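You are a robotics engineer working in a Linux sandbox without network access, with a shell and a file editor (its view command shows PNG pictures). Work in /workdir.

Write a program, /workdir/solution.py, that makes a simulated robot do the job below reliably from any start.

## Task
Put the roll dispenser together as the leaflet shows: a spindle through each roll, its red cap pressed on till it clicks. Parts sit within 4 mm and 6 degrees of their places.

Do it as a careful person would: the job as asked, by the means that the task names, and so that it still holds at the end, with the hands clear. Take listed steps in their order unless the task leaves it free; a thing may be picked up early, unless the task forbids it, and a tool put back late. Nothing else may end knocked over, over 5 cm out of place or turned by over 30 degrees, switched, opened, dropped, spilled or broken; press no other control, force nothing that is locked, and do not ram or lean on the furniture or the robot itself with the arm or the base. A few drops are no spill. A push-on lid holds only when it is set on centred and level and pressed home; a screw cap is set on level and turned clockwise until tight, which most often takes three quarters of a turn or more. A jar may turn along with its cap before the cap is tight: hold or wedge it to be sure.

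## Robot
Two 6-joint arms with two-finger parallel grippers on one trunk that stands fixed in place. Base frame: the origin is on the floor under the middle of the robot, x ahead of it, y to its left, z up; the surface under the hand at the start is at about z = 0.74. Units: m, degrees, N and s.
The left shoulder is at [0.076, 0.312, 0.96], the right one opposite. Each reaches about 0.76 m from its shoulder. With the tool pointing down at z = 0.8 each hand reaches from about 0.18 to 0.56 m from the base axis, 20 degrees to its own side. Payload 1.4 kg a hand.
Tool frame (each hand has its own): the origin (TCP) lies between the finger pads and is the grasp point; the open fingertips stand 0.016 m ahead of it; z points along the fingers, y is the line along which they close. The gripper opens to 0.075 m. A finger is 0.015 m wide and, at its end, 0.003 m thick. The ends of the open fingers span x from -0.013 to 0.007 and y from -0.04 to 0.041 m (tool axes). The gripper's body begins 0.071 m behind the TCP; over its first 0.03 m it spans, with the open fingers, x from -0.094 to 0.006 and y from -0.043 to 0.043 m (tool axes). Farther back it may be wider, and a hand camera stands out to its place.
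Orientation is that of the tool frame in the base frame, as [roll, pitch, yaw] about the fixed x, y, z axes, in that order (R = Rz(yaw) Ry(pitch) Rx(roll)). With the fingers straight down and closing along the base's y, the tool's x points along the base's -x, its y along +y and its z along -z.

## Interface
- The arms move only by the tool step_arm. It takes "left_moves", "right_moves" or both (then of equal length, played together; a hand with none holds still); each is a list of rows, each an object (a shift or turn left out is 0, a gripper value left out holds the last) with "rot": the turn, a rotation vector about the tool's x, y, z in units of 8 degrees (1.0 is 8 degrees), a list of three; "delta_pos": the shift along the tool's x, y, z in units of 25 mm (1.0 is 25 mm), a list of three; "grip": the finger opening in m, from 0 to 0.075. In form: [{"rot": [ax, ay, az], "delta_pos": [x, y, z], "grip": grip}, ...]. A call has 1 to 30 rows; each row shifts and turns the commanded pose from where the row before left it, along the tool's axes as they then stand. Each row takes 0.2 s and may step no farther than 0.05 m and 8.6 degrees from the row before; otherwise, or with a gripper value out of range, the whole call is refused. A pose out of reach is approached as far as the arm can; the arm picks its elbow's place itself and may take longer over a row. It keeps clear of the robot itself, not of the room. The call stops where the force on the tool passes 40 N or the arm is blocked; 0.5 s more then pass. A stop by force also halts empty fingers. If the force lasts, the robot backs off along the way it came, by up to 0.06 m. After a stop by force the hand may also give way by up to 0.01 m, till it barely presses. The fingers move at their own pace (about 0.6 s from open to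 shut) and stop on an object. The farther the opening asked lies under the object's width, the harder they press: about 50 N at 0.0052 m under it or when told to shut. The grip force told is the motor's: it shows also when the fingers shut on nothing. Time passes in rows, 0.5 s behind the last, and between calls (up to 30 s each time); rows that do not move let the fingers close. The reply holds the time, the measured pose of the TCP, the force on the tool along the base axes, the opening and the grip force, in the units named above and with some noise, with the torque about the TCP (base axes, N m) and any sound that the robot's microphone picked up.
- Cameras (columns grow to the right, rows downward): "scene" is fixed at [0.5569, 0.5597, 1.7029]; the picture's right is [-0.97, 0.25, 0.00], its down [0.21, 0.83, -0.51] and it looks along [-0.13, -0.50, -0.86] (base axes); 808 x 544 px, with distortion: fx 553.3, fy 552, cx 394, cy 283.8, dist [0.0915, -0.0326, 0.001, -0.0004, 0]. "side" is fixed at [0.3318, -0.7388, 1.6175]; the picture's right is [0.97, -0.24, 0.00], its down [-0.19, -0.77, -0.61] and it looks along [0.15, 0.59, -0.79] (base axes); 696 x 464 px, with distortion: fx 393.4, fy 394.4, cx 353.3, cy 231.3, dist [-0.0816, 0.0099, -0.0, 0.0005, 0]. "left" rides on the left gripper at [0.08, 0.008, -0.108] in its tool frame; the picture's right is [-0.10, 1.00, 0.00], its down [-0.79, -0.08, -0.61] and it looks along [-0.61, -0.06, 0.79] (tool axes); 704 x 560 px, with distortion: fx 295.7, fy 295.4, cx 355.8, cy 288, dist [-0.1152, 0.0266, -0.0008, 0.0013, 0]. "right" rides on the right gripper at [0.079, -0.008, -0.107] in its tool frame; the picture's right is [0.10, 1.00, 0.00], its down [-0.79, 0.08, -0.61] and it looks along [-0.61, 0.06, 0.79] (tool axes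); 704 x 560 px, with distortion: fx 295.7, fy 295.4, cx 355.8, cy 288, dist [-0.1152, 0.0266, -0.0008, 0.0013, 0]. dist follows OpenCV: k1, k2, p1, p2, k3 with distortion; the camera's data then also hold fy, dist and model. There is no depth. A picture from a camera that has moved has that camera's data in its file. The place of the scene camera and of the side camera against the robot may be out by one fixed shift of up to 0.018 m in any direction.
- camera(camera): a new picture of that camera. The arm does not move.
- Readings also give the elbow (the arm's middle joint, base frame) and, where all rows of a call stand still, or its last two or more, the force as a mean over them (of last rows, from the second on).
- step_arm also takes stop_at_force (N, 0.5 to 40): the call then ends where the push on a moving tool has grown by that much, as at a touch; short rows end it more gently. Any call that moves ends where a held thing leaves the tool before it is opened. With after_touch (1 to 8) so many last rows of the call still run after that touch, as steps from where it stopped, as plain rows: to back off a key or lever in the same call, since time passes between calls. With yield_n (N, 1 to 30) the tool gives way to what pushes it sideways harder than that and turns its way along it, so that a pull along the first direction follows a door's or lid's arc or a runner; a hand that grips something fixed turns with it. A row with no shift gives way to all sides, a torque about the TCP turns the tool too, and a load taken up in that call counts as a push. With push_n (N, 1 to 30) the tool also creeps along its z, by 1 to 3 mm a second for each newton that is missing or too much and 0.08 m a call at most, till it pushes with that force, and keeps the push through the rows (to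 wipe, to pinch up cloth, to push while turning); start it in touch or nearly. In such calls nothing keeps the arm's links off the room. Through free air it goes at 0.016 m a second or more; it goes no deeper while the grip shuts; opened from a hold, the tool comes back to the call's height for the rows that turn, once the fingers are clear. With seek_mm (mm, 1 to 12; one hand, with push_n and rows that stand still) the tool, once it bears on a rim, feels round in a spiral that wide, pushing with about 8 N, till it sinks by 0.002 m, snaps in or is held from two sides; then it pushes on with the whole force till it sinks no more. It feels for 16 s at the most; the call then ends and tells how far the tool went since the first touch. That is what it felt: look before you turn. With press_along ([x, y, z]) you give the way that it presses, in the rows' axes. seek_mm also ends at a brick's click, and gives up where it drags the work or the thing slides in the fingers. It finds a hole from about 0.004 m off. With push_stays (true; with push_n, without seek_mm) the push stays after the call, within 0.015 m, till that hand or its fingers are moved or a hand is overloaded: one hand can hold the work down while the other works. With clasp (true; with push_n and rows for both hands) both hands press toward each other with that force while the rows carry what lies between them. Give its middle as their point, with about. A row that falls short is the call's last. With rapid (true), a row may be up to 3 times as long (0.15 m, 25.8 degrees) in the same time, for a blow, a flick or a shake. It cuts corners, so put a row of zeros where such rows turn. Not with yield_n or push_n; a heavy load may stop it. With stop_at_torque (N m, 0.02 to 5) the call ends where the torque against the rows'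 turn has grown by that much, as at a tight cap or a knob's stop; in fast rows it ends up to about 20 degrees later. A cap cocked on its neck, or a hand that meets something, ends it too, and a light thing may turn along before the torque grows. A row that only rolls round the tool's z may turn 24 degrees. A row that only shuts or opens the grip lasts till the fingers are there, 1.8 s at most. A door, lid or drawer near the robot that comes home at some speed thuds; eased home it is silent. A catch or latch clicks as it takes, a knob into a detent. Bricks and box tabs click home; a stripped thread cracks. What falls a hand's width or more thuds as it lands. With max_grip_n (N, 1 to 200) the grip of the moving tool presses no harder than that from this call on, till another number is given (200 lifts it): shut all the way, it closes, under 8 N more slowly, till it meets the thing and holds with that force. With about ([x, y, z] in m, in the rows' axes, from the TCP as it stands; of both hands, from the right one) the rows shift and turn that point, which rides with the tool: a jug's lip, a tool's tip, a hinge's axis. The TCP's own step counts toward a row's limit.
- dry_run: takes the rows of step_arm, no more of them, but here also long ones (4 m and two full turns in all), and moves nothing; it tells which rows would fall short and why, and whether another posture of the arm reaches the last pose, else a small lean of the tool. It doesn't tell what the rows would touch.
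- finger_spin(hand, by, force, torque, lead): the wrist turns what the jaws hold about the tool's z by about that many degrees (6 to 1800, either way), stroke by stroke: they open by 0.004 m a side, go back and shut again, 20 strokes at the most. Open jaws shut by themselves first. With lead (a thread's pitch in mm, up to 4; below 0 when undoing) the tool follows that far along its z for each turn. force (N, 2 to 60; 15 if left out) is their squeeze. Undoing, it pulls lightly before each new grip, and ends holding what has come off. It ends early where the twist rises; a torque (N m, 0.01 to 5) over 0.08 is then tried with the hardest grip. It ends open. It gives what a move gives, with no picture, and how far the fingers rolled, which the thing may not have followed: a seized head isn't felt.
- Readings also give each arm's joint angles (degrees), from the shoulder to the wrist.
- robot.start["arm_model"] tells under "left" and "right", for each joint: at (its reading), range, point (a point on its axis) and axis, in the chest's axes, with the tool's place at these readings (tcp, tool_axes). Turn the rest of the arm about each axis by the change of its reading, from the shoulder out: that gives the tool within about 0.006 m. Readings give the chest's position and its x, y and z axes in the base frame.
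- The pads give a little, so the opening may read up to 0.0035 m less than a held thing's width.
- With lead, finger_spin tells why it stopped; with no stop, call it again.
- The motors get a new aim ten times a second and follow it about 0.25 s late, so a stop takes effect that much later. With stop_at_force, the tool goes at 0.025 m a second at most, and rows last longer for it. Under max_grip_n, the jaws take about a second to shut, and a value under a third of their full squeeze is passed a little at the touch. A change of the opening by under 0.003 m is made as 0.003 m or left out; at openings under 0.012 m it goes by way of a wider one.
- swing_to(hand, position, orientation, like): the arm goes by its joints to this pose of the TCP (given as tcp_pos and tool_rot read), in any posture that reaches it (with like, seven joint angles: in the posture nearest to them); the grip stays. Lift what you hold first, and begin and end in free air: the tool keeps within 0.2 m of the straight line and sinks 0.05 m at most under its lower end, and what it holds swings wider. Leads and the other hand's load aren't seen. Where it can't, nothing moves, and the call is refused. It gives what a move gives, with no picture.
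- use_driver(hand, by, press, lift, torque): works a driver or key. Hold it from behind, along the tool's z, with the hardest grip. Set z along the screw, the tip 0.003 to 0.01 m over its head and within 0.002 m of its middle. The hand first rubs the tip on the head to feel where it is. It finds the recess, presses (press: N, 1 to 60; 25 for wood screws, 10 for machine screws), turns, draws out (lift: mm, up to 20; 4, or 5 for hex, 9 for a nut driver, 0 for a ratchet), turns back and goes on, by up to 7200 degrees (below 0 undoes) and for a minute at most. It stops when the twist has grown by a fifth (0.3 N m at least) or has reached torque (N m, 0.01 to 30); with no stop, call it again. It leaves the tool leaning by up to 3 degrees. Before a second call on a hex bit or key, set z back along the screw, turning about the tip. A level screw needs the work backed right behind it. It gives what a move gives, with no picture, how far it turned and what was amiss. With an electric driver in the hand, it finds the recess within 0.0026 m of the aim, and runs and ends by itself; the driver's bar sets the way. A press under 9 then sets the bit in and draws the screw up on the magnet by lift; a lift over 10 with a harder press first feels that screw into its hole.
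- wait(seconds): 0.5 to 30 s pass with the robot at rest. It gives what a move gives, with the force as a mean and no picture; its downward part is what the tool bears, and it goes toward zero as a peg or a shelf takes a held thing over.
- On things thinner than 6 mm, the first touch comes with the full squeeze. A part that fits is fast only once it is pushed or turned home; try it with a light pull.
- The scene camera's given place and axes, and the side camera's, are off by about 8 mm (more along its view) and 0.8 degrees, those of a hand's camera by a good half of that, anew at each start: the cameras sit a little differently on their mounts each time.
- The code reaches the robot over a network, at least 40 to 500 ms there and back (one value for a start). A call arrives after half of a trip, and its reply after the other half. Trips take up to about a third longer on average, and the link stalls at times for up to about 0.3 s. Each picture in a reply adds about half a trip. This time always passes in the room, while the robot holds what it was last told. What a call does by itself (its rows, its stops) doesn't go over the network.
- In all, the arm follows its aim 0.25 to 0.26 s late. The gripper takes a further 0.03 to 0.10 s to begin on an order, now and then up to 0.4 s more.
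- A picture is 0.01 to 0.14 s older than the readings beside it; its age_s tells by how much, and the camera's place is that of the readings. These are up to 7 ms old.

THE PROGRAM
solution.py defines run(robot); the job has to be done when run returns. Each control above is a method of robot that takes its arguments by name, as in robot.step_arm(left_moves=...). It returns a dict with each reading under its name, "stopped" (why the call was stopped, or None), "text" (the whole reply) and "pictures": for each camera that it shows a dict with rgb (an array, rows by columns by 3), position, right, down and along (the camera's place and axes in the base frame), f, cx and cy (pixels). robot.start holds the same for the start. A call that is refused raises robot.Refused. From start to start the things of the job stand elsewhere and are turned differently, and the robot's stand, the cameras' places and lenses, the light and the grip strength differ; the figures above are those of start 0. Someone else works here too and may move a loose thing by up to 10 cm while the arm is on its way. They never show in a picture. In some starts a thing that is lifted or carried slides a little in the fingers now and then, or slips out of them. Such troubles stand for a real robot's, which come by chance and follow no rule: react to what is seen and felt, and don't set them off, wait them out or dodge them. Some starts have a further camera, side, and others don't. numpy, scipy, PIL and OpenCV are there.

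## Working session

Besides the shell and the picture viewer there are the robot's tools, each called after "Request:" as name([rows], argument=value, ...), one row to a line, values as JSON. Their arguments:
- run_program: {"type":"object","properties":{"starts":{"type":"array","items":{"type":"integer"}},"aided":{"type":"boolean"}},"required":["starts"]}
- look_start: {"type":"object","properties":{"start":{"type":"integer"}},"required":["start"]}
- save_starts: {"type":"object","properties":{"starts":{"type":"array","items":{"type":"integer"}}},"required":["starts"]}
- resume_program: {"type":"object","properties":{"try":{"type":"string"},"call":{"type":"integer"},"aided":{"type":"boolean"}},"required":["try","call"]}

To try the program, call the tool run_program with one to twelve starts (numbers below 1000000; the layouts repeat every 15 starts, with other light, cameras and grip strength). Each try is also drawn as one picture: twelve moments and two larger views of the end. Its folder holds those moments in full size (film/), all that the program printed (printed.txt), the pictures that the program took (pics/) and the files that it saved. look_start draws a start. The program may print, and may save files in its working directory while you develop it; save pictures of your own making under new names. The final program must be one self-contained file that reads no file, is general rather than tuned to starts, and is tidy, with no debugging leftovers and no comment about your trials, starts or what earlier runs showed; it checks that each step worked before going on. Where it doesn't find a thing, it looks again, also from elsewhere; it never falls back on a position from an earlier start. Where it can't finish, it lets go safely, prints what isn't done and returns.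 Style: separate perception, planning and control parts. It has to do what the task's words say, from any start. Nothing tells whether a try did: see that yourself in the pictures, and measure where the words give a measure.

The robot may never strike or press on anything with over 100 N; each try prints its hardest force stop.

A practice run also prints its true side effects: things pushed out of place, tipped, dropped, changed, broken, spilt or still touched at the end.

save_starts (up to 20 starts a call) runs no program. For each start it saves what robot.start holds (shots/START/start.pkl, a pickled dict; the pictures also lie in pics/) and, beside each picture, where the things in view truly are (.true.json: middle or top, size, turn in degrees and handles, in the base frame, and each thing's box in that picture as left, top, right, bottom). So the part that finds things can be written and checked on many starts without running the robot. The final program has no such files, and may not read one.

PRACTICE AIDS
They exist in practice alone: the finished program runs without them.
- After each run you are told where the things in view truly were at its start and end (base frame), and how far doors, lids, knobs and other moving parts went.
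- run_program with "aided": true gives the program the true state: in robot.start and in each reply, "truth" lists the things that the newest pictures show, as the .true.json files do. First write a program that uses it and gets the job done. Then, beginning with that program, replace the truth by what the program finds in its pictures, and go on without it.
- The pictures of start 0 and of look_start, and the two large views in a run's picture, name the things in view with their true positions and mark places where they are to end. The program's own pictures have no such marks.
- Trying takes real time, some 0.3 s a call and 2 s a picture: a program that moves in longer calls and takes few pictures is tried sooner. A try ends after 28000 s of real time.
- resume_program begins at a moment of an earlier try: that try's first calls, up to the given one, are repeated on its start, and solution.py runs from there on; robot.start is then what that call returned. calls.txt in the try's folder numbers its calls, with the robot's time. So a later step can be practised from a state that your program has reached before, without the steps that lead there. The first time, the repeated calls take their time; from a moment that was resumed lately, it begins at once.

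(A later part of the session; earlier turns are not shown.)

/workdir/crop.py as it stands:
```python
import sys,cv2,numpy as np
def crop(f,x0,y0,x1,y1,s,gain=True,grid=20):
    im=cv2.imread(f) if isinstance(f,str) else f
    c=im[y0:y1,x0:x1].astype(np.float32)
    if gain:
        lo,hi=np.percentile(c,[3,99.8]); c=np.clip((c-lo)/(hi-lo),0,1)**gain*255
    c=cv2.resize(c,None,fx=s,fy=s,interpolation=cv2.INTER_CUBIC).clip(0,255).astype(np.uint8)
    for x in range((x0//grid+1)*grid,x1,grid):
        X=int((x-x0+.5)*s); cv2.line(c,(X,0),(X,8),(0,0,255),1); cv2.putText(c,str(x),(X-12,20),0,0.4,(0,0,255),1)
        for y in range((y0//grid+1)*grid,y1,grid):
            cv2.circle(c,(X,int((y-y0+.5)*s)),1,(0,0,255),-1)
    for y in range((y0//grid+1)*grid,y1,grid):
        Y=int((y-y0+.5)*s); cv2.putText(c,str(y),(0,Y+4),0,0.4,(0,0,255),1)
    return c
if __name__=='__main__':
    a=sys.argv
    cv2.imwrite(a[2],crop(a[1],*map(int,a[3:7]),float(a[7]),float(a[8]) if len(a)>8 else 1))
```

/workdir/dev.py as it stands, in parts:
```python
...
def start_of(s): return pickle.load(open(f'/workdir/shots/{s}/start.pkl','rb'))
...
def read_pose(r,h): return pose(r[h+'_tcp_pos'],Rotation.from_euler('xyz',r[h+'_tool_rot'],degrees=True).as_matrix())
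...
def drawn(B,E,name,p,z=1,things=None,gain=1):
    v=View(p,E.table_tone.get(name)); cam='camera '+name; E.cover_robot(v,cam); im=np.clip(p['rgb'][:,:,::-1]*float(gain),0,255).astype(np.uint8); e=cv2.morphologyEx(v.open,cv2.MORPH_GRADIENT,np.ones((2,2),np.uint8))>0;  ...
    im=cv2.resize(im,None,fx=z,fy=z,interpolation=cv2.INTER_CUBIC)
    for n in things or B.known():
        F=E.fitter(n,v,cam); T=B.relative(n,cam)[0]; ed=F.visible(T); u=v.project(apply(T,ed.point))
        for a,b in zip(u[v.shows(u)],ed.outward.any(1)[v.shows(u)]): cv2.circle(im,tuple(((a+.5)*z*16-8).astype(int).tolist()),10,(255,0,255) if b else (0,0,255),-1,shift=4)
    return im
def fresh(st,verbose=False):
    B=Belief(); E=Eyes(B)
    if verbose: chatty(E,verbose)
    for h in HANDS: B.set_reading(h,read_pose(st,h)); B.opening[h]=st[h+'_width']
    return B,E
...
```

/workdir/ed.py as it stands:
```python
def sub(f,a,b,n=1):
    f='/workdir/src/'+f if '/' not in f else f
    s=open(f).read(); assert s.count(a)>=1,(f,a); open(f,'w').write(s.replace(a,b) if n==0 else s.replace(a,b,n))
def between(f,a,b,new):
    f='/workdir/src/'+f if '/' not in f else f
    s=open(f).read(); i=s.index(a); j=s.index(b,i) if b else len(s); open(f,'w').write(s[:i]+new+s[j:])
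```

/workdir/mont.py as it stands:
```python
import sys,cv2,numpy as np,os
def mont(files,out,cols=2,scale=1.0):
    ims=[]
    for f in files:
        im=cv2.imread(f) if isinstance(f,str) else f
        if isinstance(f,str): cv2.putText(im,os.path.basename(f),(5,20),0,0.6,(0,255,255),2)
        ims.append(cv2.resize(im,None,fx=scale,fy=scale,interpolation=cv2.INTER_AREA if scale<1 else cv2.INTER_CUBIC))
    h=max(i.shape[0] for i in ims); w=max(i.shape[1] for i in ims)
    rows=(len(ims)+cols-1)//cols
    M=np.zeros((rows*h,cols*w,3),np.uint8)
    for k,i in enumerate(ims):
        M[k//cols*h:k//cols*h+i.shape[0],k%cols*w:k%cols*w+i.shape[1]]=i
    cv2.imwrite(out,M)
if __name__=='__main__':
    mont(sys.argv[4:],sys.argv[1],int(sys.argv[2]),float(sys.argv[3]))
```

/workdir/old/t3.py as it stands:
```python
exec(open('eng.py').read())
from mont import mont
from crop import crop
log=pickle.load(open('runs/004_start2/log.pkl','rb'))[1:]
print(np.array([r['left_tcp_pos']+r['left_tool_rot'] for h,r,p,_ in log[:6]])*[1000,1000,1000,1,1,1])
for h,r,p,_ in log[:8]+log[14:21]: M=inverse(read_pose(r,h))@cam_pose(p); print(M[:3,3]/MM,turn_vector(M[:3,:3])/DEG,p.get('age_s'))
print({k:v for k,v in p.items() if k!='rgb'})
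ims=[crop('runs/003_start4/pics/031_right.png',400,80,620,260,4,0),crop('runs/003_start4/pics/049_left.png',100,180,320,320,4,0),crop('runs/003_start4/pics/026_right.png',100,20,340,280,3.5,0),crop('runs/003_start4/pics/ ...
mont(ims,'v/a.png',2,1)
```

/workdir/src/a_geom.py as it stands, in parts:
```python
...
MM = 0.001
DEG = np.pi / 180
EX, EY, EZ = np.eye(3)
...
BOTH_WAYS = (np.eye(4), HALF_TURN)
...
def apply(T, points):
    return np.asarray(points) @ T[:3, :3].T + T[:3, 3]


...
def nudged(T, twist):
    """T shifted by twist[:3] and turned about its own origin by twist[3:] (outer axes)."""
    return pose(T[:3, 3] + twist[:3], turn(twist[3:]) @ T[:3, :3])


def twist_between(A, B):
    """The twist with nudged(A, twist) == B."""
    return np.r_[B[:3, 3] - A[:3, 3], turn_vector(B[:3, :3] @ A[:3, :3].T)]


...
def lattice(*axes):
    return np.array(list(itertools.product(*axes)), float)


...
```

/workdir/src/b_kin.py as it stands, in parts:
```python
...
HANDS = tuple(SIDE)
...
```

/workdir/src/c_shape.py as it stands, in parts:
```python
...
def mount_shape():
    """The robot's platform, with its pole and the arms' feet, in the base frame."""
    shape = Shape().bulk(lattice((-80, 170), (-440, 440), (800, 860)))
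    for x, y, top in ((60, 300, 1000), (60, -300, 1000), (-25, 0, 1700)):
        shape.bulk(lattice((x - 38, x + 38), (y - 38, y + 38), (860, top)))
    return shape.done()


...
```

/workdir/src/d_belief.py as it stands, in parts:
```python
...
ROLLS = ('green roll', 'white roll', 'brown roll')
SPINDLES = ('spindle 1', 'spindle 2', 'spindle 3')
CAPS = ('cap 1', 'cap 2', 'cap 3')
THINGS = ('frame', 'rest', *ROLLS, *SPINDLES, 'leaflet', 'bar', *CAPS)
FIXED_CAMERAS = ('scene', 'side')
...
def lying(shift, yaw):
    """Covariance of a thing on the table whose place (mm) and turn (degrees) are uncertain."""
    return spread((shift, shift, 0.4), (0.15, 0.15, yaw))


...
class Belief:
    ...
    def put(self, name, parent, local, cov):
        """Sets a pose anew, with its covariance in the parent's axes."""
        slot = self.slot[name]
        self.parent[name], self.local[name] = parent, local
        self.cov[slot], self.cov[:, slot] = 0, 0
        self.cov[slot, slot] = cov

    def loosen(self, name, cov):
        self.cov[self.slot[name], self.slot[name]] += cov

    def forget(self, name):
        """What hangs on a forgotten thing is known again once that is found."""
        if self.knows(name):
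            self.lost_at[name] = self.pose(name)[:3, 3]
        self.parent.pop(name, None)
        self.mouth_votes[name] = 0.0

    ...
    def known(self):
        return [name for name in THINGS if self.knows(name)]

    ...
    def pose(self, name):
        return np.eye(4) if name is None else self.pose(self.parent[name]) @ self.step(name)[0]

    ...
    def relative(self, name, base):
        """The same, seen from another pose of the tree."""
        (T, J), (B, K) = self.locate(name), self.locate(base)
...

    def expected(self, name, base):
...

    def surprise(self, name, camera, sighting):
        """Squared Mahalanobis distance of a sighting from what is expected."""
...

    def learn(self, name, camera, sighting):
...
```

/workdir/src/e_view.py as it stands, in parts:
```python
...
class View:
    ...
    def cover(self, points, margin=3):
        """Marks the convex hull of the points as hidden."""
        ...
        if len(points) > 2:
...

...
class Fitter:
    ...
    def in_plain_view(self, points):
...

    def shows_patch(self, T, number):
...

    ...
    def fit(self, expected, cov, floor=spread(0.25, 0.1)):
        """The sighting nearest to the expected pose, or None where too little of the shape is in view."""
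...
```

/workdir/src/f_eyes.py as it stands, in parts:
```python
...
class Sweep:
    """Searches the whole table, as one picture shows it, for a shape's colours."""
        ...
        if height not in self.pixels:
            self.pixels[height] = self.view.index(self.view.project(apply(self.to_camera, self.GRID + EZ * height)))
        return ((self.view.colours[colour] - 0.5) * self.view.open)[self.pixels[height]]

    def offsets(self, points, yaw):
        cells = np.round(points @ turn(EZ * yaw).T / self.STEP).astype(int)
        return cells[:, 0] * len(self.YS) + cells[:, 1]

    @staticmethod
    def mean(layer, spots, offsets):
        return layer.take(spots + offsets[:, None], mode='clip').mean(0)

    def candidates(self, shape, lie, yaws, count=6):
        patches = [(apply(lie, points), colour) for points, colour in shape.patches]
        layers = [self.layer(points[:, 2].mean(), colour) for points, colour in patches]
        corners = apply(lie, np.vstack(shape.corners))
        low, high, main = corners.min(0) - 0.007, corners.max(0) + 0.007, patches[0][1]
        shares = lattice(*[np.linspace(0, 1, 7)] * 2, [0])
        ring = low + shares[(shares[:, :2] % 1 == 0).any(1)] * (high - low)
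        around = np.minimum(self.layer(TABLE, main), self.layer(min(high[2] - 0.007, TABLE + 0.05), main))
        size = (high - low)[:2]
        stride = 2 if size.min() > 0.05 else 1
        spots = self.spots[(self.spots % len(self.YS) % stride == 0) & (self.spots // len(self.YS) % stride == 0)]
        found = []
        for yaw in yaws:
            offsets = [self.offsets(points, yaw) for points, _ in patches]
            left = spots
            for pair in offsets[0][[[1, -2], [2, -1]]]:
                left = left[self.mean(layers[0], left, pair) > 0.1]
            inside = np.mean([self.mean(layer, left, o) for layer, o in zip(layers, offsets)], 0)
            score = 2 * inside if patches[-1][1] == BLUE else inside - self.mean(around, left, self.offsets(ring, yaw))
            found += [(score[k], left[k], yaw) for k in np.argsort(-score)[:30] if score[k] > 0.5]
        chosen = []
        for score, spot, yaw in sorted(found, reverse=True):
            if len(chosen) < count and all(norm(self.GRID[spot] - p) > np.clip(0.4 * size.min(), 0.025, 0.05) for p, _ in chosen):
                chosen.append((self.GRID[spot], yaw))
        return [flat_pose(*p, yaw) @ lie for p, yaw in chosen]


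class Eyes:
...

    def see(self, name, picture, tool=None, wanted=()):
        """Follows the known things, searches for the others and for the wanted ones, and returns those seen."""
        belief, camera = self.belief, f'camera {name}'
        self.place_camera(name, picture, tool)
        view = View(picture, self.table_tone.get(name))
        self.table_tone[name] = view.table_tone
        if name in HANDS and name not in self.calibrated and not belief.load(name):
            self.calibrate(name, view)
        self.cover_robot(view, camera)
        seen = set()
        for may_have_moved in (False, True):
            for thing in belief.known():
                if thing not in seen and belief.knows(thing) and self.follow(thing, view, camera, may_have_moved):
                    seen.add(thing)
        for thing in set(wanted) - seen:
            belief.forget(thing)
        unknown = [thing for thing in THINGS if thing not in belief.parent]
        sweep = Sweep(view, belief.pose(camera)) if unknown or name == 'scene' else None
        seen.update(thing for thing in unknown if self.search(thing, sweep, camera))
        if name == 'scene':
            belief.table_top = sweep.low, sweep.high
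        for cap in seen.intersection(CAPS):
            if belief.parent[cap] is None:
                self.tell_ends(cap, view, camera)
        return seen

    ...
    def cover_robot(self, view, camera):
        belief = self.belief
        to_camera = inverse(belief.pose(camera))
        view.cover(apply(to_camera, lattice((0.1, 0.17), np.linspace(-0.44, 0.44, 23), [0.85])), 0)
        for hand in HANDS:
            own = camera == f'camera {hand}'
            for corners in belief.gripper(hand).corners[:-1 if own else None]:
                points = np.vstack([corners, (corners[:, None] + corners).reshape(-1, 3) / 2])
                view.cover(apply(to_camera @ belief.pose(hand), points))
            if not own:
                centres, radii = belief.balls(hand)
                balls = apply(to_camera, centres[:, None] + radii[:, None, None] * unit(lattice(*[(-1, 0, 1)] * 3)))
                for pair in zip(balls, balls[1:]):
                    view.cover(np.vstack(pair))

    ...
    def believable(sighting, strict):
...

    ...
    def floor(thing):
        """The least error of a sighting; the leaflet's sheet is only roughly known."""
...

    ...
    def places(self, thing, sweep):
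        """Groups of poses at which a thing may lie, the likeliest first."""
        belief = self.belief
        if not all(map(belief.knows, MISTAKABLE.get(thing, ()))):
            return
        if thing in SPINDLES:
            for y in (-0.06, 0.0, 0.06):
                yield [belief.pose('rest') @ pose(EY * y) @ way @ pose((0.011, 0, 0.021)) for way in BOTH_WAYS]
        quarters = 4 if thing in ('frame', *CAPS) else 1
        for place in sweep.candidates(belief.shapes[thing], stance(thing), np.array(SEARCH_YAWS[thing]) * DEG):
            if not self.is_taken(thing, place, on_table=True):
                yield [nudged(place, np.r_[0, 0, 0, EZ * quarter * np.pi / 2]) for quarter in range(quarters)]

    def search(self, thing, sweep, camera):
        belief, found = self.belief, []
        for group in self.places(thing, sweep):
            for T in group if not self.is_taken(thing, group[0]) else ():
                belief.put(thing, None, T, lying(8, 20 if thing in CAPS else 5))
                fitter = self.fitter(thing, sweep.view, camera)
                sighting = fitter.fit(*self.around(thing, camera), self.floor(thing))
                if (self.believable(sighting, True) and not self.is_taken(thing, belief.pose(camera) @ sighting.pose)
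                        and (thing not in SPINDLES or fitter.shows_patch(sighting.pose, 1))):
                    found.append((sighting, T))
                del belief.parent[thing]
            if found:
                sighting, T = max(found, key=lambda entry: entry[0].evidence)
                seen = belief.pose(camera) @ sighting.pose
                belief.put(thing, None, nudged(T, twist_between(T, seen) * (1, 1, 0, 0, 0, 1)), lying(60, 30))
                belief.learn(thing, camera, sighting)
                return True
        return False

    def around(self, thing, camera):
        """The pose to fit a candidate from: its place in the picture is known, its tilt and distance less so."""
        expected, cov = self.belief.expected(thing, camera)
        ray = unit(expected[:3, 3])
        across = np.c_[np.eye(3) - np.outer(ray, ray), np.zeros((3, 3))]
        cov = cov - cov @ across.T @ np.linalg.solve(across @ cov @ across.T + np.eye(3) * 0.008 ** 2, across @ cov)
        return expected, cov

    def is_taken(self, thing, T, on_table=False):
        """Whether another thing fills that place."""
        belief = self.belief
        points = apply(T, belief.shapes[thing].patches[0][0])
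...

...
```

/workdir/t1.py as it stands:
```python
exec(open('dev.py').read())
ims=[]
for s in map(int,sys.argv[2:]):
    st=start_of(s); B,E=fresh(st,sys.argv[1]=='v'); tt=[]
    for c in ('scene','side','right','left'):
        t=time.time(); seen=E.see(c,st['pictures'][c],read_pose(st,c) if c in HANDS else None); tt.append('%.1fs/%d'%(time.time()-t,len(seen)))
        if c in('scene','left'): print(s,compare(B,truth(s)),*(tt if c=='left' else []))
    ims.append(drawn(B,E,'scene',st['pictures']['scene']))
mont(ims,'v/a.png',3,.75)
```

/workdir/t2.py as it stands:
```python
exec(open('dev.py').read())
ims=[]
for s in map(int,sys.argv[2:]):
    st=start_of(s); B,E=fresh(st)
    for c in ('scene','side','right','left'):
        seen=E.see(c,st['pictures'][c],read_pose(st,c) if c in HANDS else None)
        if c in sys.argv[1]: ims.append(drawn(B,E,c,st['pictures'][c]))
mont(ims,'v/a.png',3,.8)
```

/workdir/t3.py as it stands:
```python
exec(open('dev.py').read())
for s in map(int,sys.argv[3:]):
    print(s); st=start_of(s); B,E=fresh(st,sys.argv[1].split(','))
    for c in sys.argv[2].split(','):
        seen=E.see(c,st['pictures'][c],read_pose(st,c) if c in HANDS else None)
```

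View /workdir/v/a.png

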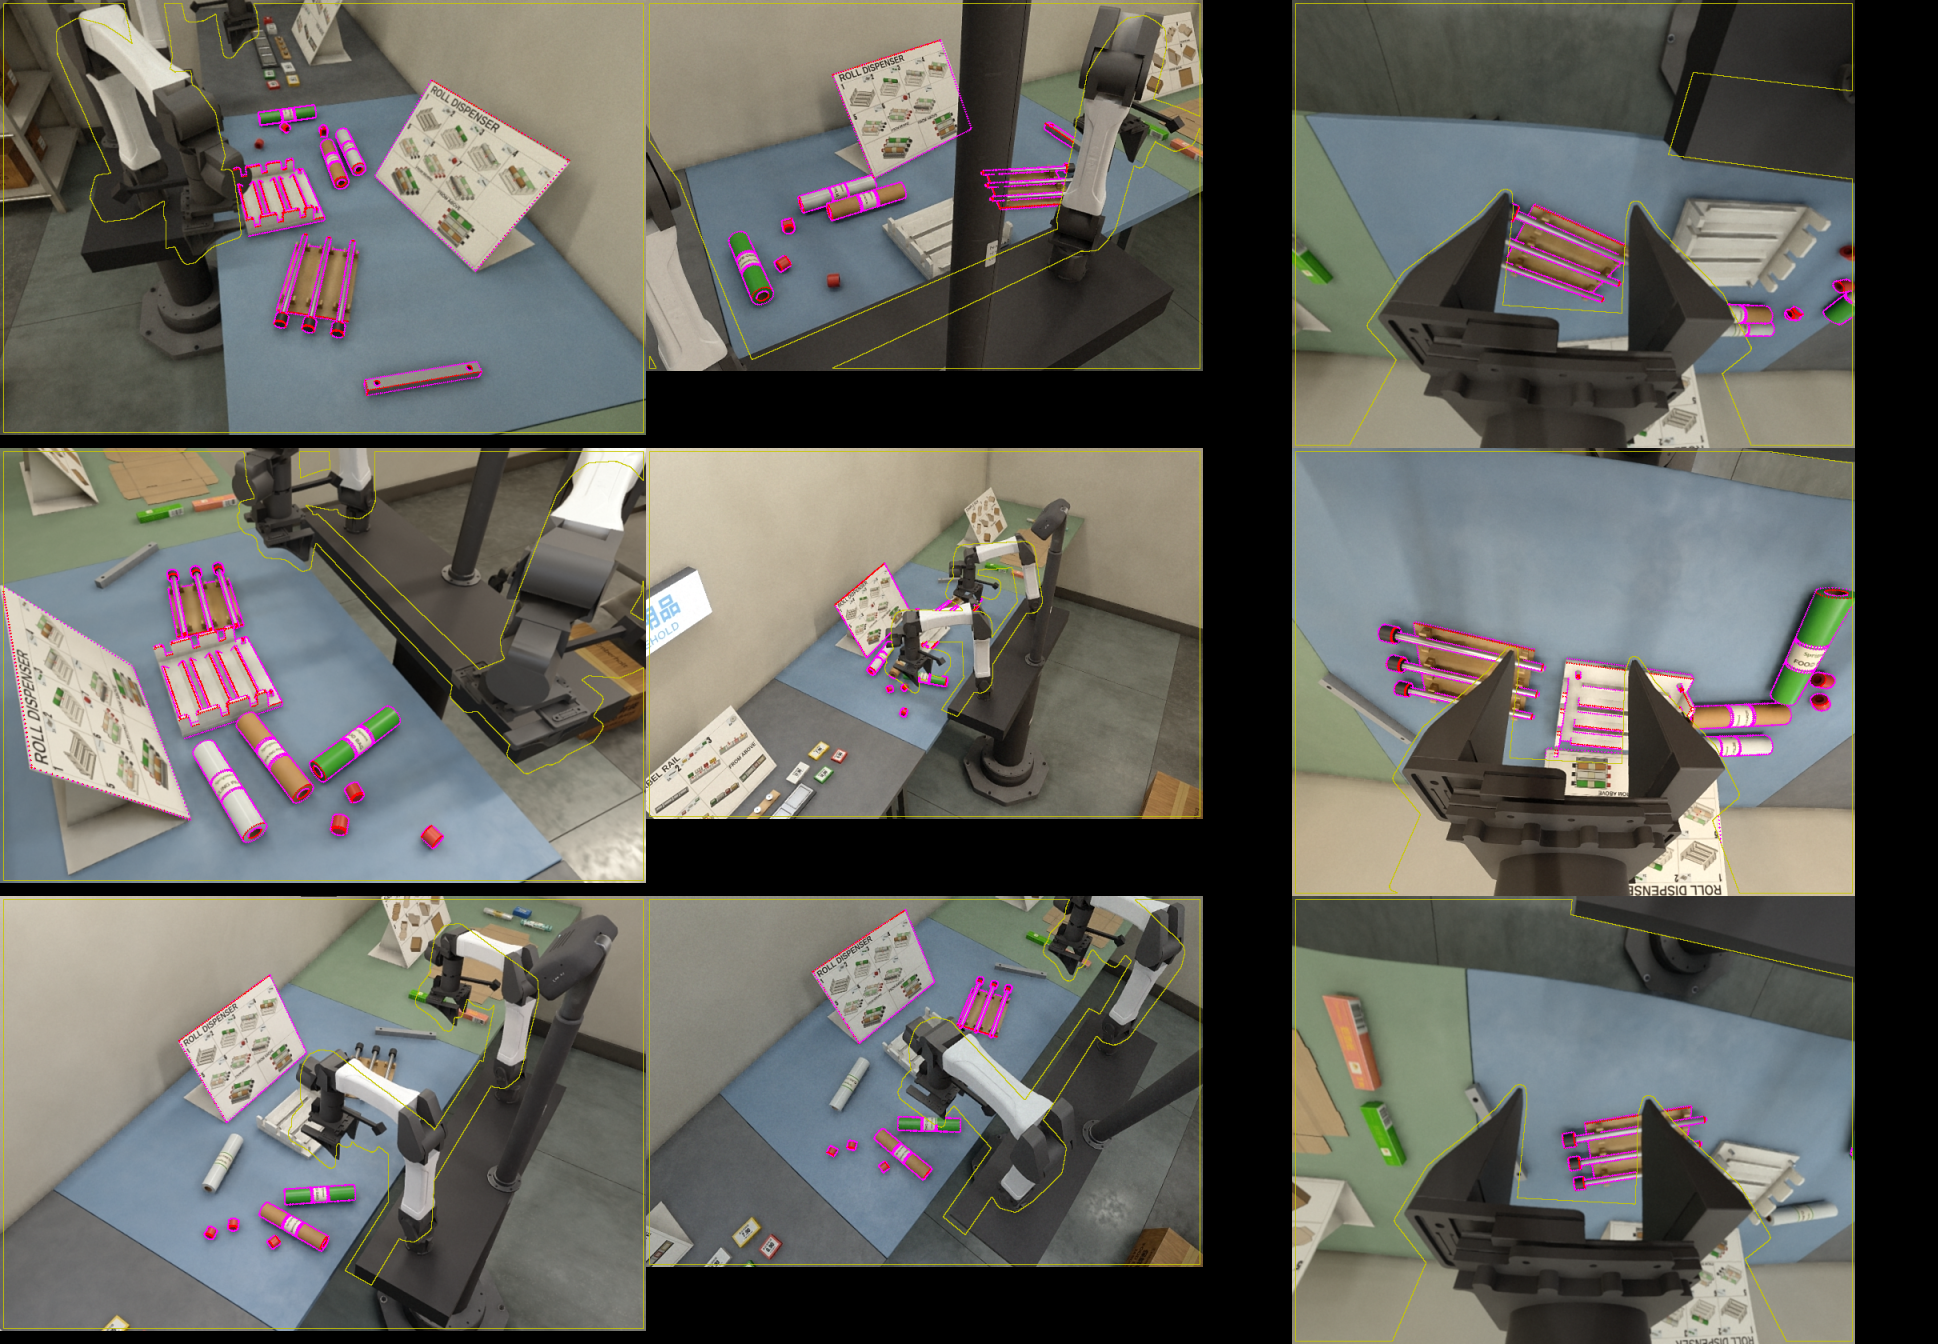

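```bash
cd /workdir; python3 - <<'E'
from ed import *
sub('f_eyes.py','''        view.cover(apply(to_camera, lattice((0.1, 0.17), np.linspace(-0.44, 0.44, 23), [0.85])), 0)
''','''        for corners in mount_shape().corners:
            view.cover(apply(to_camera, lattice(*np.linspace(corners.min(0), corners.max(0), 8).T)))
''')
sub('f_eyes.py','if score[k] > 0.5]','if score[k] > 0.3]')
between('f_eyes.py','    def see(self','        belief, camera = self.belief','''    def see(self, name, picture, tool=None, wanted=()):
        """Follows the known things, searches for the others, and returns those that it saw.

        A wanted thing that doesn't show at its place is searched for, too.
        """
''')
between('f_eyes.py','        for thing in set(wanted) - seen:','        sweep = Sweep(','''        unknown = [thing for thing in THINGS if thing not in belief.parent
                   or thing in wanted and thing not in seen and belief.parent[thing] is None]
''')
between('f_eyes.py','    def search(self','    def around(','''    def search(self, thing, sweep, camera):
        belief, before = self.belief, self.belief.snapshot()
        for group in self.places(thing, sweep):
            found = [] if self.is_taken(thing, group[0]) else [self.try_place(thing, T, sweep.view, camera) for T in group]
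            if any(found):
                sighting, T = max(filter(None, found), key=lambda entry: entry[0].evidence)
                belief.forget(thing)
                belief.put(thing, None, T, lying(60, 30))
                belief.learn(thing, camera, sighting)
                return True
        belief.restore(before)
        return False

    def try_place(self, thing, T, view, camera):
        """A good sighting near a pose on the table, and that pose bettered; or None."""
        belief = self.belief
        for _ in range(2):
            belief.put(thing, None, T, lying(8, 20 if thing in CAPS else 5))
            fitter = self.fitter(thing, view, camera)
            sighting = fitter.fit(*self.around(thing, camera), self.floor(thing))
            if sighting is None or sighting.matched < 0.35:
                return None
            seen = belief.pose(camera) @ sighting.pose
            T = nudged(T, twist_between(T, seen) * (1, 1, 0, 0, 0, 1))
            if self.believable(sighting, True) and sighting.matched > 0.7 and sighting.matched * sighting.share > 0.42:
                whole = thing not in SPINDLES or fitter.shows_patch(sighting.pose, 1)
                return (sighting, T) if whole and not self.is_taken(thing, seen) else None
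        return None

''')
sub('d_belief.py','''    def loosen(self''','''    def snapshot(self):
        return dict(self.parent), dict(self.local), self.cov.copy()

    def restore(self, snapshot):
        self.parent, self.local, self.cov = snapshot

    def loosen(self''')
sub('f_eyes.py','''            found = [] if self.is_taken(thing, group[0]) else [self.try_place(thing, T, sweep.view, camera) for T in group]
''','''            found = [self.try_place(thing, T, sweep.view, camera) for T in group]
''')
sub('f_eyes.py','''                yield [belief.pose('rest') @ pose(EY * y) @ way @ pose((0.011, 0, 0.021)) for way in BOTH_WAYS]
''','''                slot = belief.pose('rest') @ pose((0, y, 0.021))
                if not self.is_taken(thing, slot):
                    yield [slot @ way_round @ pose(EX * 0.011) for way_round in BOTH_WAYS]
''')
E
python3 t1.py q 0 1 2 3 4 5 6 7 8 9 10 11 12 13 14 2>&1 | cut -c1-200 | awk 'NR%2==0'
```

```text
0 frame:2/0 rest:4/0 green:3/0 white:2/0 brown:1/0 s1:4/0 s2:4/0 s3:4/0 leaflet:(0.722 -0.065 -85) bar:6/0 c1:2/0 c2:2/-179 c3:2/-1 5.1s/12 1.0s/11 0.9s/12 0.7s/8
1 frame:2/0 rest:2/0 green:4/0 white:0/0 brown:2/0 s1:3/0 spindle 2:- spindle 3:- leaflet:(0.689 0.230 -94) bar:3/0 c1:4/0 c2:4/0 c3:2/0 2.9s/9 0.5s/8 5.1s/6 3.6s/10
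2 frame:6/0 rest:7/0 green:5/0 white:4/0 brown:5/0 s1:6/0 s2:6/0 s3:6/0 leaflet:(0.698 0.037 -89) bar:- c1:4/0 c2:4/-11 c3:5/-179 3.7s/12 1.2s/9 1.1s/11 1.4s/11
3 frame:9/0 rest:14/0 green:7/0 white roll:- brown:10/0 s1:15/0 s2:14/0 s3:13/0 leaflet:(0.745 0.102 -90) bar:11/0 c1:9/-176 c2:8/-179 c3:10/-177 6.4s/9 3.2s/6 5.0s/5 3.3s/9
4 frame:3/0 rest:2/0 green:4/0 white:4/0 brown:4/0 s1:2/0 s2:3/0 s3:3/0 leaflet:(0.627 -0.284 -88) bar:2/0 c1:5/1 c2:5/-177 c3:5/0 4.5s/10 1.1s/13 0.8s/11 0.8s/12
5 frame:10/0 rest:10/0 green:11/0 white:11/0 brown:12/0 s1:10/0 s2:10/0 s3:10/0 leaflet:(0.731 -0.383 -75) bar:9/0 c1:11/-177 c2:12/2 c3:6/87 3.6s/13 1.1s/11 0.8s/10 1.0s/6
6 frame:10/0 rest:10/0 green:9/0 white:10/0 brown:10/0 s1:10/0 s2:10/0 s3:11/0 leaflet:(0.724 0.118 -85) bar:10/0 c1:10/-1 c2:8/-6 c3:8/0 5.6s/11 0.9s/12 0.9s/7 0.8s/13
7 frame:4/0 rest:3/0 green:5/0 white:7/0 brown:6/0 s1:3/0 s2:2/0 s3:1/0 leaflet:(0.725 -0.064 -79) bar:2/0 c1:7/0 c2:7/0 c3:6/-179 4.1s/9 1.9s/12 1.1s/12 0.8s/6
8 frame:0/0 rest:2/0 green:0/0 white:3/0 brown:1/0 s1:3/0 s2:1/0 s3:1/0 leaflet:(0.744 0.140 -78) bar:4/0 c1:1/0 c2:1/-178 c3:1/-177 3.0s/13 0.5s/10 1.1s/8 0.9s/12
9 frame:11/0 rest:30/0 green:8/0 white:10/0 brown:9/0 s1:11/0 s2:11/0 s3:11/0 leaflet:(0.713 0.050 -92) bar:12/0 c1:8/0 c2:9/0 c3:9/0 7.4s/4 3.2s/13 0.9s/8 1.2s/9
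10 frame:9/0 rest:6/0 green:7/0 white roll:- brown:8/0 s1:9/0 s2:8/0 s3:8/0 leaflet:(0.675 0.276 -89) bar:13/0 c1:9/0 c2:7/0 c3:5/1 13.6s/7 1.9s/10 2.7s/9 2.1s/7
11 frame:8/0 rest:11/0 green:7/0 white:9/0 brown:9/0 s1:10/0 s2:11/0 s3:11/0 leaflet:(0.740 -0.239 -83) bar:12/0 c1:9/3 c2:7/-1 c3:7/2 7.3s/11 1.0s/13 0.9s/8 0.8s/9
12 frame:7/0 rest:10/0 green:5/0 white:5/0 brown:4/0 s1:9/1 s2:12/0 s3:16/0 leaflet:(0.769 -0.051 -95) bar:- c1:3/0 c2:3/0 c3:4/179 6.4s/6 2.0s/10 4.8s/4 3.5s/11
13 frame:5/0 rest:8/0 green:5/0 white:4/0 brown:4/0 s1:7/0 s2:8/0 s3:8/0 leaflet:(0.724 0.120 -94) bar:10/0 c1:3/0 c2:4/0 c3:5/0 5.1s/12 1.5s/10 1.1s/13 1.1s/10
14 frame:8/0 rest:7/0 green:8/0 white:9/0 brown:9/0 s1:7/0 s2:6/0 s3:7/0 leaflet:(0.714 -0.321 -89) bar:6/0 c1:11/-1 c2:10/0 c3:8/0 4.2s/13 0.6s/11 0.9s/13 0.9s/5
```

```bash
cd /workdir; python3 t2.py scene,side 1 9 10
```

```text
(no output)
```

View /workdir/v/a.png

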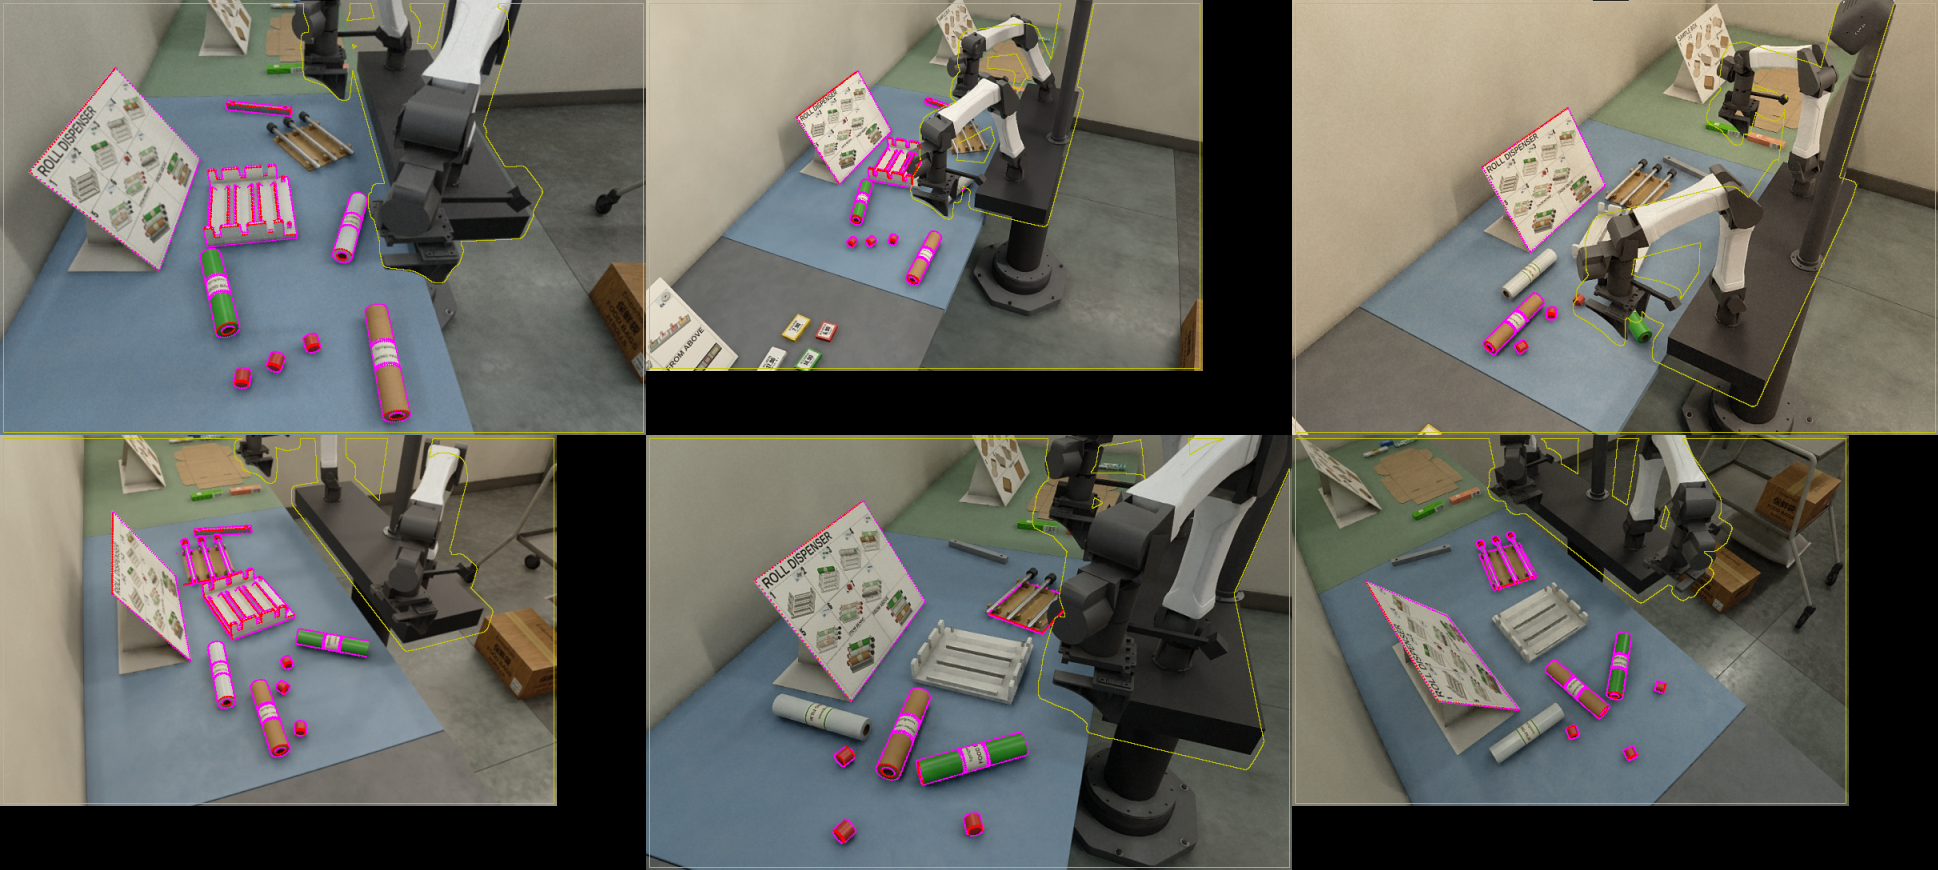

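```bash
cd /workdir; python3 t3.py "frame,rest" scene,side 1 9 10 3 12 | cut -c1-100 | awk 'NF==1 || ($5>"m0.5")'
```

```text
1
    frame scene sd15.7 1047 m0.82 c1.00 e680 sh1.00 surp 11.5 [516.38 258.44 754.16]
    rest scene sd12.9 242 m0.64 c0.63 e104 sh1.00 surp 8.6 [352.09 -24.   734.94]
    rest scene sd12.8 242 m0.64 c0.62 e101 sh1.00 surp 3.6 [352.17 -22.01 736.25]
    frame side sd43.9 791 m0.69 c0.95 e384 sh0.68 surp 1.5 [510.86 239.1  762.03]
9
    frame scene sd16.1 1085 m0.57 c0.92 e274 sh1.00 surp 0.4 [793.07  62.56 744.39]
    frame scene sd16.1 1084 m0.51 c0.97 e170 sh1.00 surp 0.7 [805.04  63.13 750.54]
    frame scene sd16.1 1122 m0.51 c0.99 e169 sh1.00 surp 1.0 [857.94  16.92 738.91]
    frame scene sd16.1 1114 m0.52 c0.98 e189 sh1.00 surp 0.9 [858.13  19.57 746.36]
    frame scene sd16.1 1154 m0.50 c0.99 e137 sh1.00 surp 0.6 [848.03  -4.87 743.26]
    frame scene sd16.1 1097 m0.52 c0.96 e181 sh1.00 surp 0.6 [844.55  16.71 732.76]
    frame scene sd16.1 1091 m0.50 c0.99 e123 sh1.00 surp 1.5 [868.52  20.79 745.61]
    frame scene sd16.1 1191 m0.51 c0.96 e174 sh1.00 surp 0.7 [875.53  21.44 746.2 ]
    rest scene sd16.1 116 m0.74 c0.70 e61 sh0.47 surp 1.9 [ 528.09 -177.54  750.96]
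    rest scene sd16.1 116 m0.71 c0.70 e57 sh0.47 surp 0.9 [ 529.93 -180.8   748.3 ]
    rest scene sd16.1 177 m0.67 c0.38 e83 sh0.73 surp 0.4 [ 583.73 -188.71  743.13]
    rest scene sd16.1 178 m0.67 c0.38 e84 sh0.73 surp 0.1 [ 583.45 -187.98  743.6 ]
    rest scene sd16.1 81 m0.80 c0.72 e55 sh0.31 surp 4.9 [ 441.83 -177.29  762.02]
    rest scene sd16.1 82 m0.80 c0.71 e56 sh0.31 surp 2.7 [ 443.01 -180.22  760.17]
    frame side sd11.9 1222 m0.73 c1.00 e648 sh1.00 surp 3.0 [506.61  70.52 739.65]
    rest side sd12.1 124 m0.79 c0.75 e81 sh0.84 surp 2.8 [ 599.36 -203.89  741.03]
10
    frame scene sd15.6 1058 m0.69 c1.00 e497 sh1.00 surp 1.4 [437.67 267.94 730.21]
    frame scene sd15.6 1058 m0.70 c1.00 e502 sh1.00 surp 0.6 [437.71 267.78 730.08]
    frame scene sd15.6 1065 m0.55 c0.88 e212 sh1.00 surp 2.0 [437.7  262.59 730.42]
    frame scene sd15.7 1065 m0.54 c0.88 e203 sh1.00 surp 0.7 [437.87 261.89 729.78]
    rest scene sd16.0 188 m0.78 c0.48 e120 sh0.78 surp 4.2 [370.59 -18.2  731.17]
    rest scene sd16.0 152 m0.74 c0.71 e86 sh0.64 surp 0.9 [360.62 -16.04 730.59]
    rest side sd36.7 200 m0.92 c0.71 e173 sh1.00 surp 4.2 [395.88  -3.61 742.23]
    frame side sd10.2 1243 m0.70 c1.00 e591 sh1.00 surp 2.5 [448.59 272.29 741.13]
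    frame side sd10.2 1243 m0.70 c1.00 e589 sh1.00 surp 1.8 [448.69 272.33 741.16]
    frame side sd10.2 1183 m0.57 c0.89 e248 sh1.00 surp 1.4 [447.75 262.78 740.37]
    frame side sd10.2 1179 m0.57 c0.88 e265 sh1.00 surp 0.5 [447.83 262.13 740.48]
3
    frame scene sd15.4 1148 m0.53 c1.00 e258 sh1.00 surp 6.2 [518.91  97.21 760.65]
    frame scene sd15.4 1147 m0.54 c1.00 e271 sh1.00 surp 4.6 [518.67  97.69 761.17]
    rest scene sd15.8 234 m0.90 c0.63 e196 sh1.00 surp 8.7 [ 508.79 -183.2   762.92]
    rest side sd41.6 35 m1.00 c1.00 e35 sh0.13 surp 4.8 [ 501.85 -183.77  739.84]
    rest side sd13.8 35 m1.00 c1.00 e35 sh0.13 surp 5.8 [ 510.53 -181.89  739.84]
    frame side sd11.7 805 m0.59 c0.86 e243 sh0.75 surp 5.3 [547.4  104.17 743.74]
    frame side sd11.7 733 m0.66 c0.95 e314 sh0.70 surp 3.9 [516.76 100.64 742.16]
    frame side sd11.7 732 m0.66 c0.95 e309 sh0.70 surp 1.5 [516.15  99.87 742.91]
12
    frame scene sd15.7 452 m0.70 c1.00 e228 sh0.37 surp 0.6 [556.58  12.87 740.64]
    frame scene sd15.7 452 m0.71 c1.00 e234 sh0.37 surp 0.5 [557.06  12.27 739.83]
    frame scene sd15.7 408 m0.51 c1.00 e73 sh0.33 surp 0.3 [559.46   9.99 740.35]
    frame scene sd15.7 411 m0.51 c1.00 e76 sh0.33 surp 0.4 [562.     7.17 736.27]
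    frame scene sd15.9 1108 m0.51 c0.95 e195 sh1.00 surp 0.4 [843.52 -53.65 752.39]
    frame scene sd15.9 1061 m0.51 c0.95 e154 sh1.00 surp 3.9 [873.29 -41.3  750.25]
    frame side sd11.1 447 m0.53 c0.80 e91 sh0.37 surp 0.7 [888.87  44.72 741.04]
    frame side sd11.1 447 m0.54 c0.81 e93 sh0.37 surp 0.2 [889.78  44.42 739.45]
    frame side sd11.1 531 m0.50 c0.85 e74 sh0.42 surp 0.8 [888.6   45.08 741.84]
    frame side sd11.1 500 m0.50 c0.93 e48 sh0.42 surp 1.4 [870.68  34.04 741.3 ]
    rest side sd11.3 204 m0.94 c0.54 e182 sh0.96 surp 0.6 [ 496.47 -263.87  742.66]
```

```bash
cd /workdir; python3 - <<'E'
from ed import *
sub('d_belief.py',"THINGS = ('frame', 'rest', *ROLLS, *SPINDLES, 'leaflet', 'bar', *CAPS)","THINGS = ('leaflet', 'frame', 'rest', *ROLLS, *SPINDLES, 'bar', *CAPS)")
sub('f_eyes.py','''            if self.believable(sighting, True) and sighting.matched > 0.7 and sighting.matched * sighting.share > 0.42:
''','''            least = 0.64 if thing in ('frame', 'rest') else 0.7
            if self.believable(sighting, True) and sighting.matched > least and sighting.matched * sighting.share > 0.42:
''')
between('f_eyes.py','        unknown = [thing for','        sweep = Sweep(','''        amiss = [thing for thing in belief.known() if thing not in seen and belief.parent[thing] is None
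                 and (thing in wanted or self.should_show(thing, view, camera))]
        unknown = [thing for thing in THINGS if thing not in belief.parent or thing in amiss]
''')
sub('f_eyes.py','''        A wanted thing that doesn't show at its place is searched for, too.
''','''        A thing that is wanted or should show, but isn't seen at its place, is searched for, too.
''')
sub('f_eyes.py','''    @staticmethod
    def is_gone(''','''    def should_show(self, thing, view, camera):
        points = apply(self.belief.relative(thing, camera)[0], self.belief.shapes[thing].patches[0][0])
        return self.fitter(thing, view, camera).in_plain_view(points).mean() > 0.7

    @staticmethod
    def is_gone(''')
E
python3 t1.py q 0 1 2 3 4 5 6 7 8 9 10 11 12 13 14 2>&1 | cut -c1-200 | awk 'NR%2==0'
```

```text
0 leaflet:(0.721 -0.065 -85) frame:2/0 rest:4/0 green:3/0 white:2/0 brown:1/0 s1:4/0 s2:4/0 s3:4/0 bar:6/0 c1:2/-1 c2:2/-179 c3:2/0 6.3s/12 1.2s/11 1.1s/12 0.9s/8
1 leaflet:(0.689 0.230 -94) frame:2/0 rest:3/0 green:4/0 white:1/0 brown:3/0 s1:6/0 s2:0/0 spindle 3:- bar:2/0 c1:5/0 c2:4/0 c3:3/0 4.7s/12 1.7s/10 2.5s/7 2.3s/9
2 leaflet:(0.698 0.039 -89) frame:6/0 rest:7/0 green:5/0 white:4/0 brown:5/0 s1:6/0 s2:6/0 s3:5/0 bar:- c1:4/0 c2:4/-11 c3:5/-179 4.0s/12 1.1s/9 1.3s/10 1.6s/10
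3 leaflet:(0.741 0.095 -90) frame:7/0 rest:7/0 green:8/0 white:9/0 brown:8/0 s1:7/0 s2:7/0 s3:6/0 bar:7/0 c1:8/-176 c2:7/179 c3:8/-178 6.6s/9 3.0s/9 6.6s/4 1.6s/12
4 leaflet:(0.627 -0.282 -87) frame:3/0 rest:2/0 green:4/0 white:4/0 brown:4/0 s1:2/0 s2:3/0 s3:3/0 bar:2/0 c1:5/1 c2:5/-176 c3:5/0 4.2s/10 1.2s/13 0.9s/10 1.1s/11
5 leaflet:(0.732 -0.383 -75) frame:13/0 rest:12/0 green:15/0 white:14/0 brown:14/0 s1:11/0 s2:11/0 s3:12/0 bar:11/0 c1:15/0 c2:15/2 c3:13/0 4.2s/13 1.2s/11 1.0s/11 1.2s/7
6 leaflet:(0.726 0.121 -85) frame:10/0 rest:10/0 green:9/0 white:10/0 brown:10/0 s1:11/0 s2:10/0 s3:11/0 bar:10/0 c1:10/0 c2:9/-7 c3:9/0 4.9s/11 0.9s/13 1.4s/7 1.3s/12
7 leaflet:(0.725 -0.063 -79) frame:4/0 rest:3/0 green:6/0 white:8/0 brown:7/0 s1:3/0 s2:2/0 s3:2/0 bar:2/0 c1:8/0 c2:7/0 c3:7/-179 3.6s/9 1.3s/13 1.0s/11 0.9s/5
8 leaflet:(0.741 0.140 -78) frame:2/0 rest:1/0 green:2/0 white:4/0 brown:3/0 s1:1/0 s2:1/0 s3:1/0 bar:1/0 c1:3/0 c2:3/-178 c3:3/-177 3.1s/13 0.5s/10 1.0s/8 1.0s/11
9 leaflet:(0.714 0.051 -93) frame:11/0 rest:30/0 green:8/0 white:10/0 brown:9/0 s1:11/0 s2:11/0 s3:11/0 bar:12/0 c1:8/0 c2:9/0 c3:10/0 2.1s/4 2.5s/13 1.2s/7 1.4s/8
10 leaflet:(0.671 0.276 -90) frame:7/0 rest:1/0 green:5/0 white:6/0 brown:6/0 s1:8/0 s2:7/0 s3:8/0 bar:14/0 c1:6/0 c2:5/-178 c3:4/1 7.8s/10 1.5s/13 1.1s/10 1.2s/7
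11 leaflet:(0.740 -0.239 -83) frame:9/0 rest:11/0 green:8/0 white:10/0 brown:9/0 s1:11/0 s2:10/0 s3:10/0 bar:11/0 c1:10/3 c2:8/-2 c3:8/1 7.8s/10 1.3s/13 0.9s/8 1.1s/9
12 leaflet:(0.775 -0.053 -95) frame:- rest:8/0 green roll:- white roll:- brown roll:- s1:20/0 s2:16/0 s3:7/0 bar:- c1:10/0 c2:76/-16 c3:47/179 2.6s/6 2.3s/10 5.8s/4 11.9s/7
13 leaflet:(0.724 0.124 -94) frame:5/0 rest:20/9 green:4/0 white:3/0 brown:3/0 s1:7/0 s2:7/0 s3:8/0 bar:8/0 c1:2/0 c2:4/0 c3:4/0 3.8s/9 2.4s/10 2.4s/11 1.3s/10
14 leaflet:(0.714 -0.322 -89) frame:9/0 rest:7/0 green:8/0 white:9/0 brown:9/0 s1:7/0 s2:6/0 s3:7/0 bar:6/0 c1:11/-1 c2:10/0 c3:8/-1 4.5s/13 0.9s/11 1.4s/12 3.0s/6
```

```bash
cd /workdir; python3 - <<'E' | cut -c1-110
exec(open('dev.py').read())
st=start_of(12); B,E=fresh(st)
ims=[]
for c in ('scene','side','right','left'):
    if c=='right': 
        learn=B.learn
        def l(n,cam,s): print('learn',n,cam,'%d m%.2f c%.2f e%.0f sh%.2f'%s[3:8],'surp %.1f'%B.surprise(n,cam,s),'sd %.1f'%(np.sqrt(np.trace(B.expected(n,cam)[1][:3,:3]))/MM)); learn(n,cam,s); print('      ',B.local['joints '+cam[7:]]/DEG)
        B.learn=l
    E.see(c,st['pictures'][c],read_pose(st,c) if c in HANDS else None); 
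    if c in HANDS: ims.append(drawn(B,E,c,st['pictures'][c]))
for s in (9,13):
    st=start_of(s); B,E=fresh(st)
    for c in ('scene','side','right','left'):
        E.see(c,st['pictures'][c],read_pose(st,c) if c in HANDS else None)
        if c in ('right','side'): ims.append(drawn(B,E,c,st['pictures'][c]))
mont(ims,'v/a.png',3,.9)
E
```

```text
learn right camera right 134 m1.00 c1.00 e134 sh1.00 surp 2.3 sd 7.9
       [ 0.  0.  0. -0.  0.  0.]
learn rest camera right 138 m0.84 c0.65 e100 sh0.61 surp 3.2 sd 46.0
       [-0.09  0.57  0.53  1.25  0.87  2.38]
learn spindle 1 camera right 144 m0.65 c0.80 e64 sh0.59 surp 7.4 sd 3.7
       [-0.15  1.15  0.66  0.84  1.27  2.12]
learn spindle 2 camera right 158 m0.64 c0.80 e67 sh0.65 surp 2.2 sd 2.9
       [-0.24  1.05  0.45  1.18  1.27  2.27]
learn spindle 3 camera right 186 m0.66 c0.86 e84 sh0.77 surp 6.4 sd 2.2
       [-0.28  1.13  0.3   1.44  1.19  2.4 ]
learn left camera left 134 m0.99 c0.99 e132 sh1.00 surp 2.6 sd 7.9
       [ 0. -0.  0. -0. -0.  0.]
learn rest camera left 124 m0.71 c0.77 e65 sh0.87 surp 2.6 sd 60.0
       [ 0.33 -1.35 -0.56 -1.44  2.28 -0.42]
learn cap 1 camera left 73 m0.73 c1.00 e41 sh0.97 surp 14.6 sd 15.4
       [ 0.58 -4.18 -1.69  2.51  3.43 -0.14]
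learn spindle 1 camera left 272 m0.78 c0.97 e177 sh0.96 surp 5.2 sd 11.7
       [ 0.63 -4.21 -1.72  2.62  3.42 -0.2 ]
learn spindle 2 camera left 278 m0.66 c0.97 e125 sh0.99 surp 3.4 sd 11.6
       [ 0.74 -4.25 -1.71  2.63  3.38 -0.34]
learn spindle 3 camera left 244 m0.84 c0.96 e182 sh0.86 surp 2.4 sd 11.6
       [ 0.71 -4.27 -1.72  2.66  3.41 -0.29]
learn cap 2 camera left 74 m0.74 c1.00 e43 sh1.00 surp 2.6 sd 85.3
       [ 0.71 -4.27 -1.72  2.66  3.41 -0.29]
learn cap 3 camera left 73 m0.71 c1.00 e39 sh1.00 surp 6.7 sd 85.2
       [ 0.79 -4.19 -1.78  2.7   3.36 -0.4 ]
```

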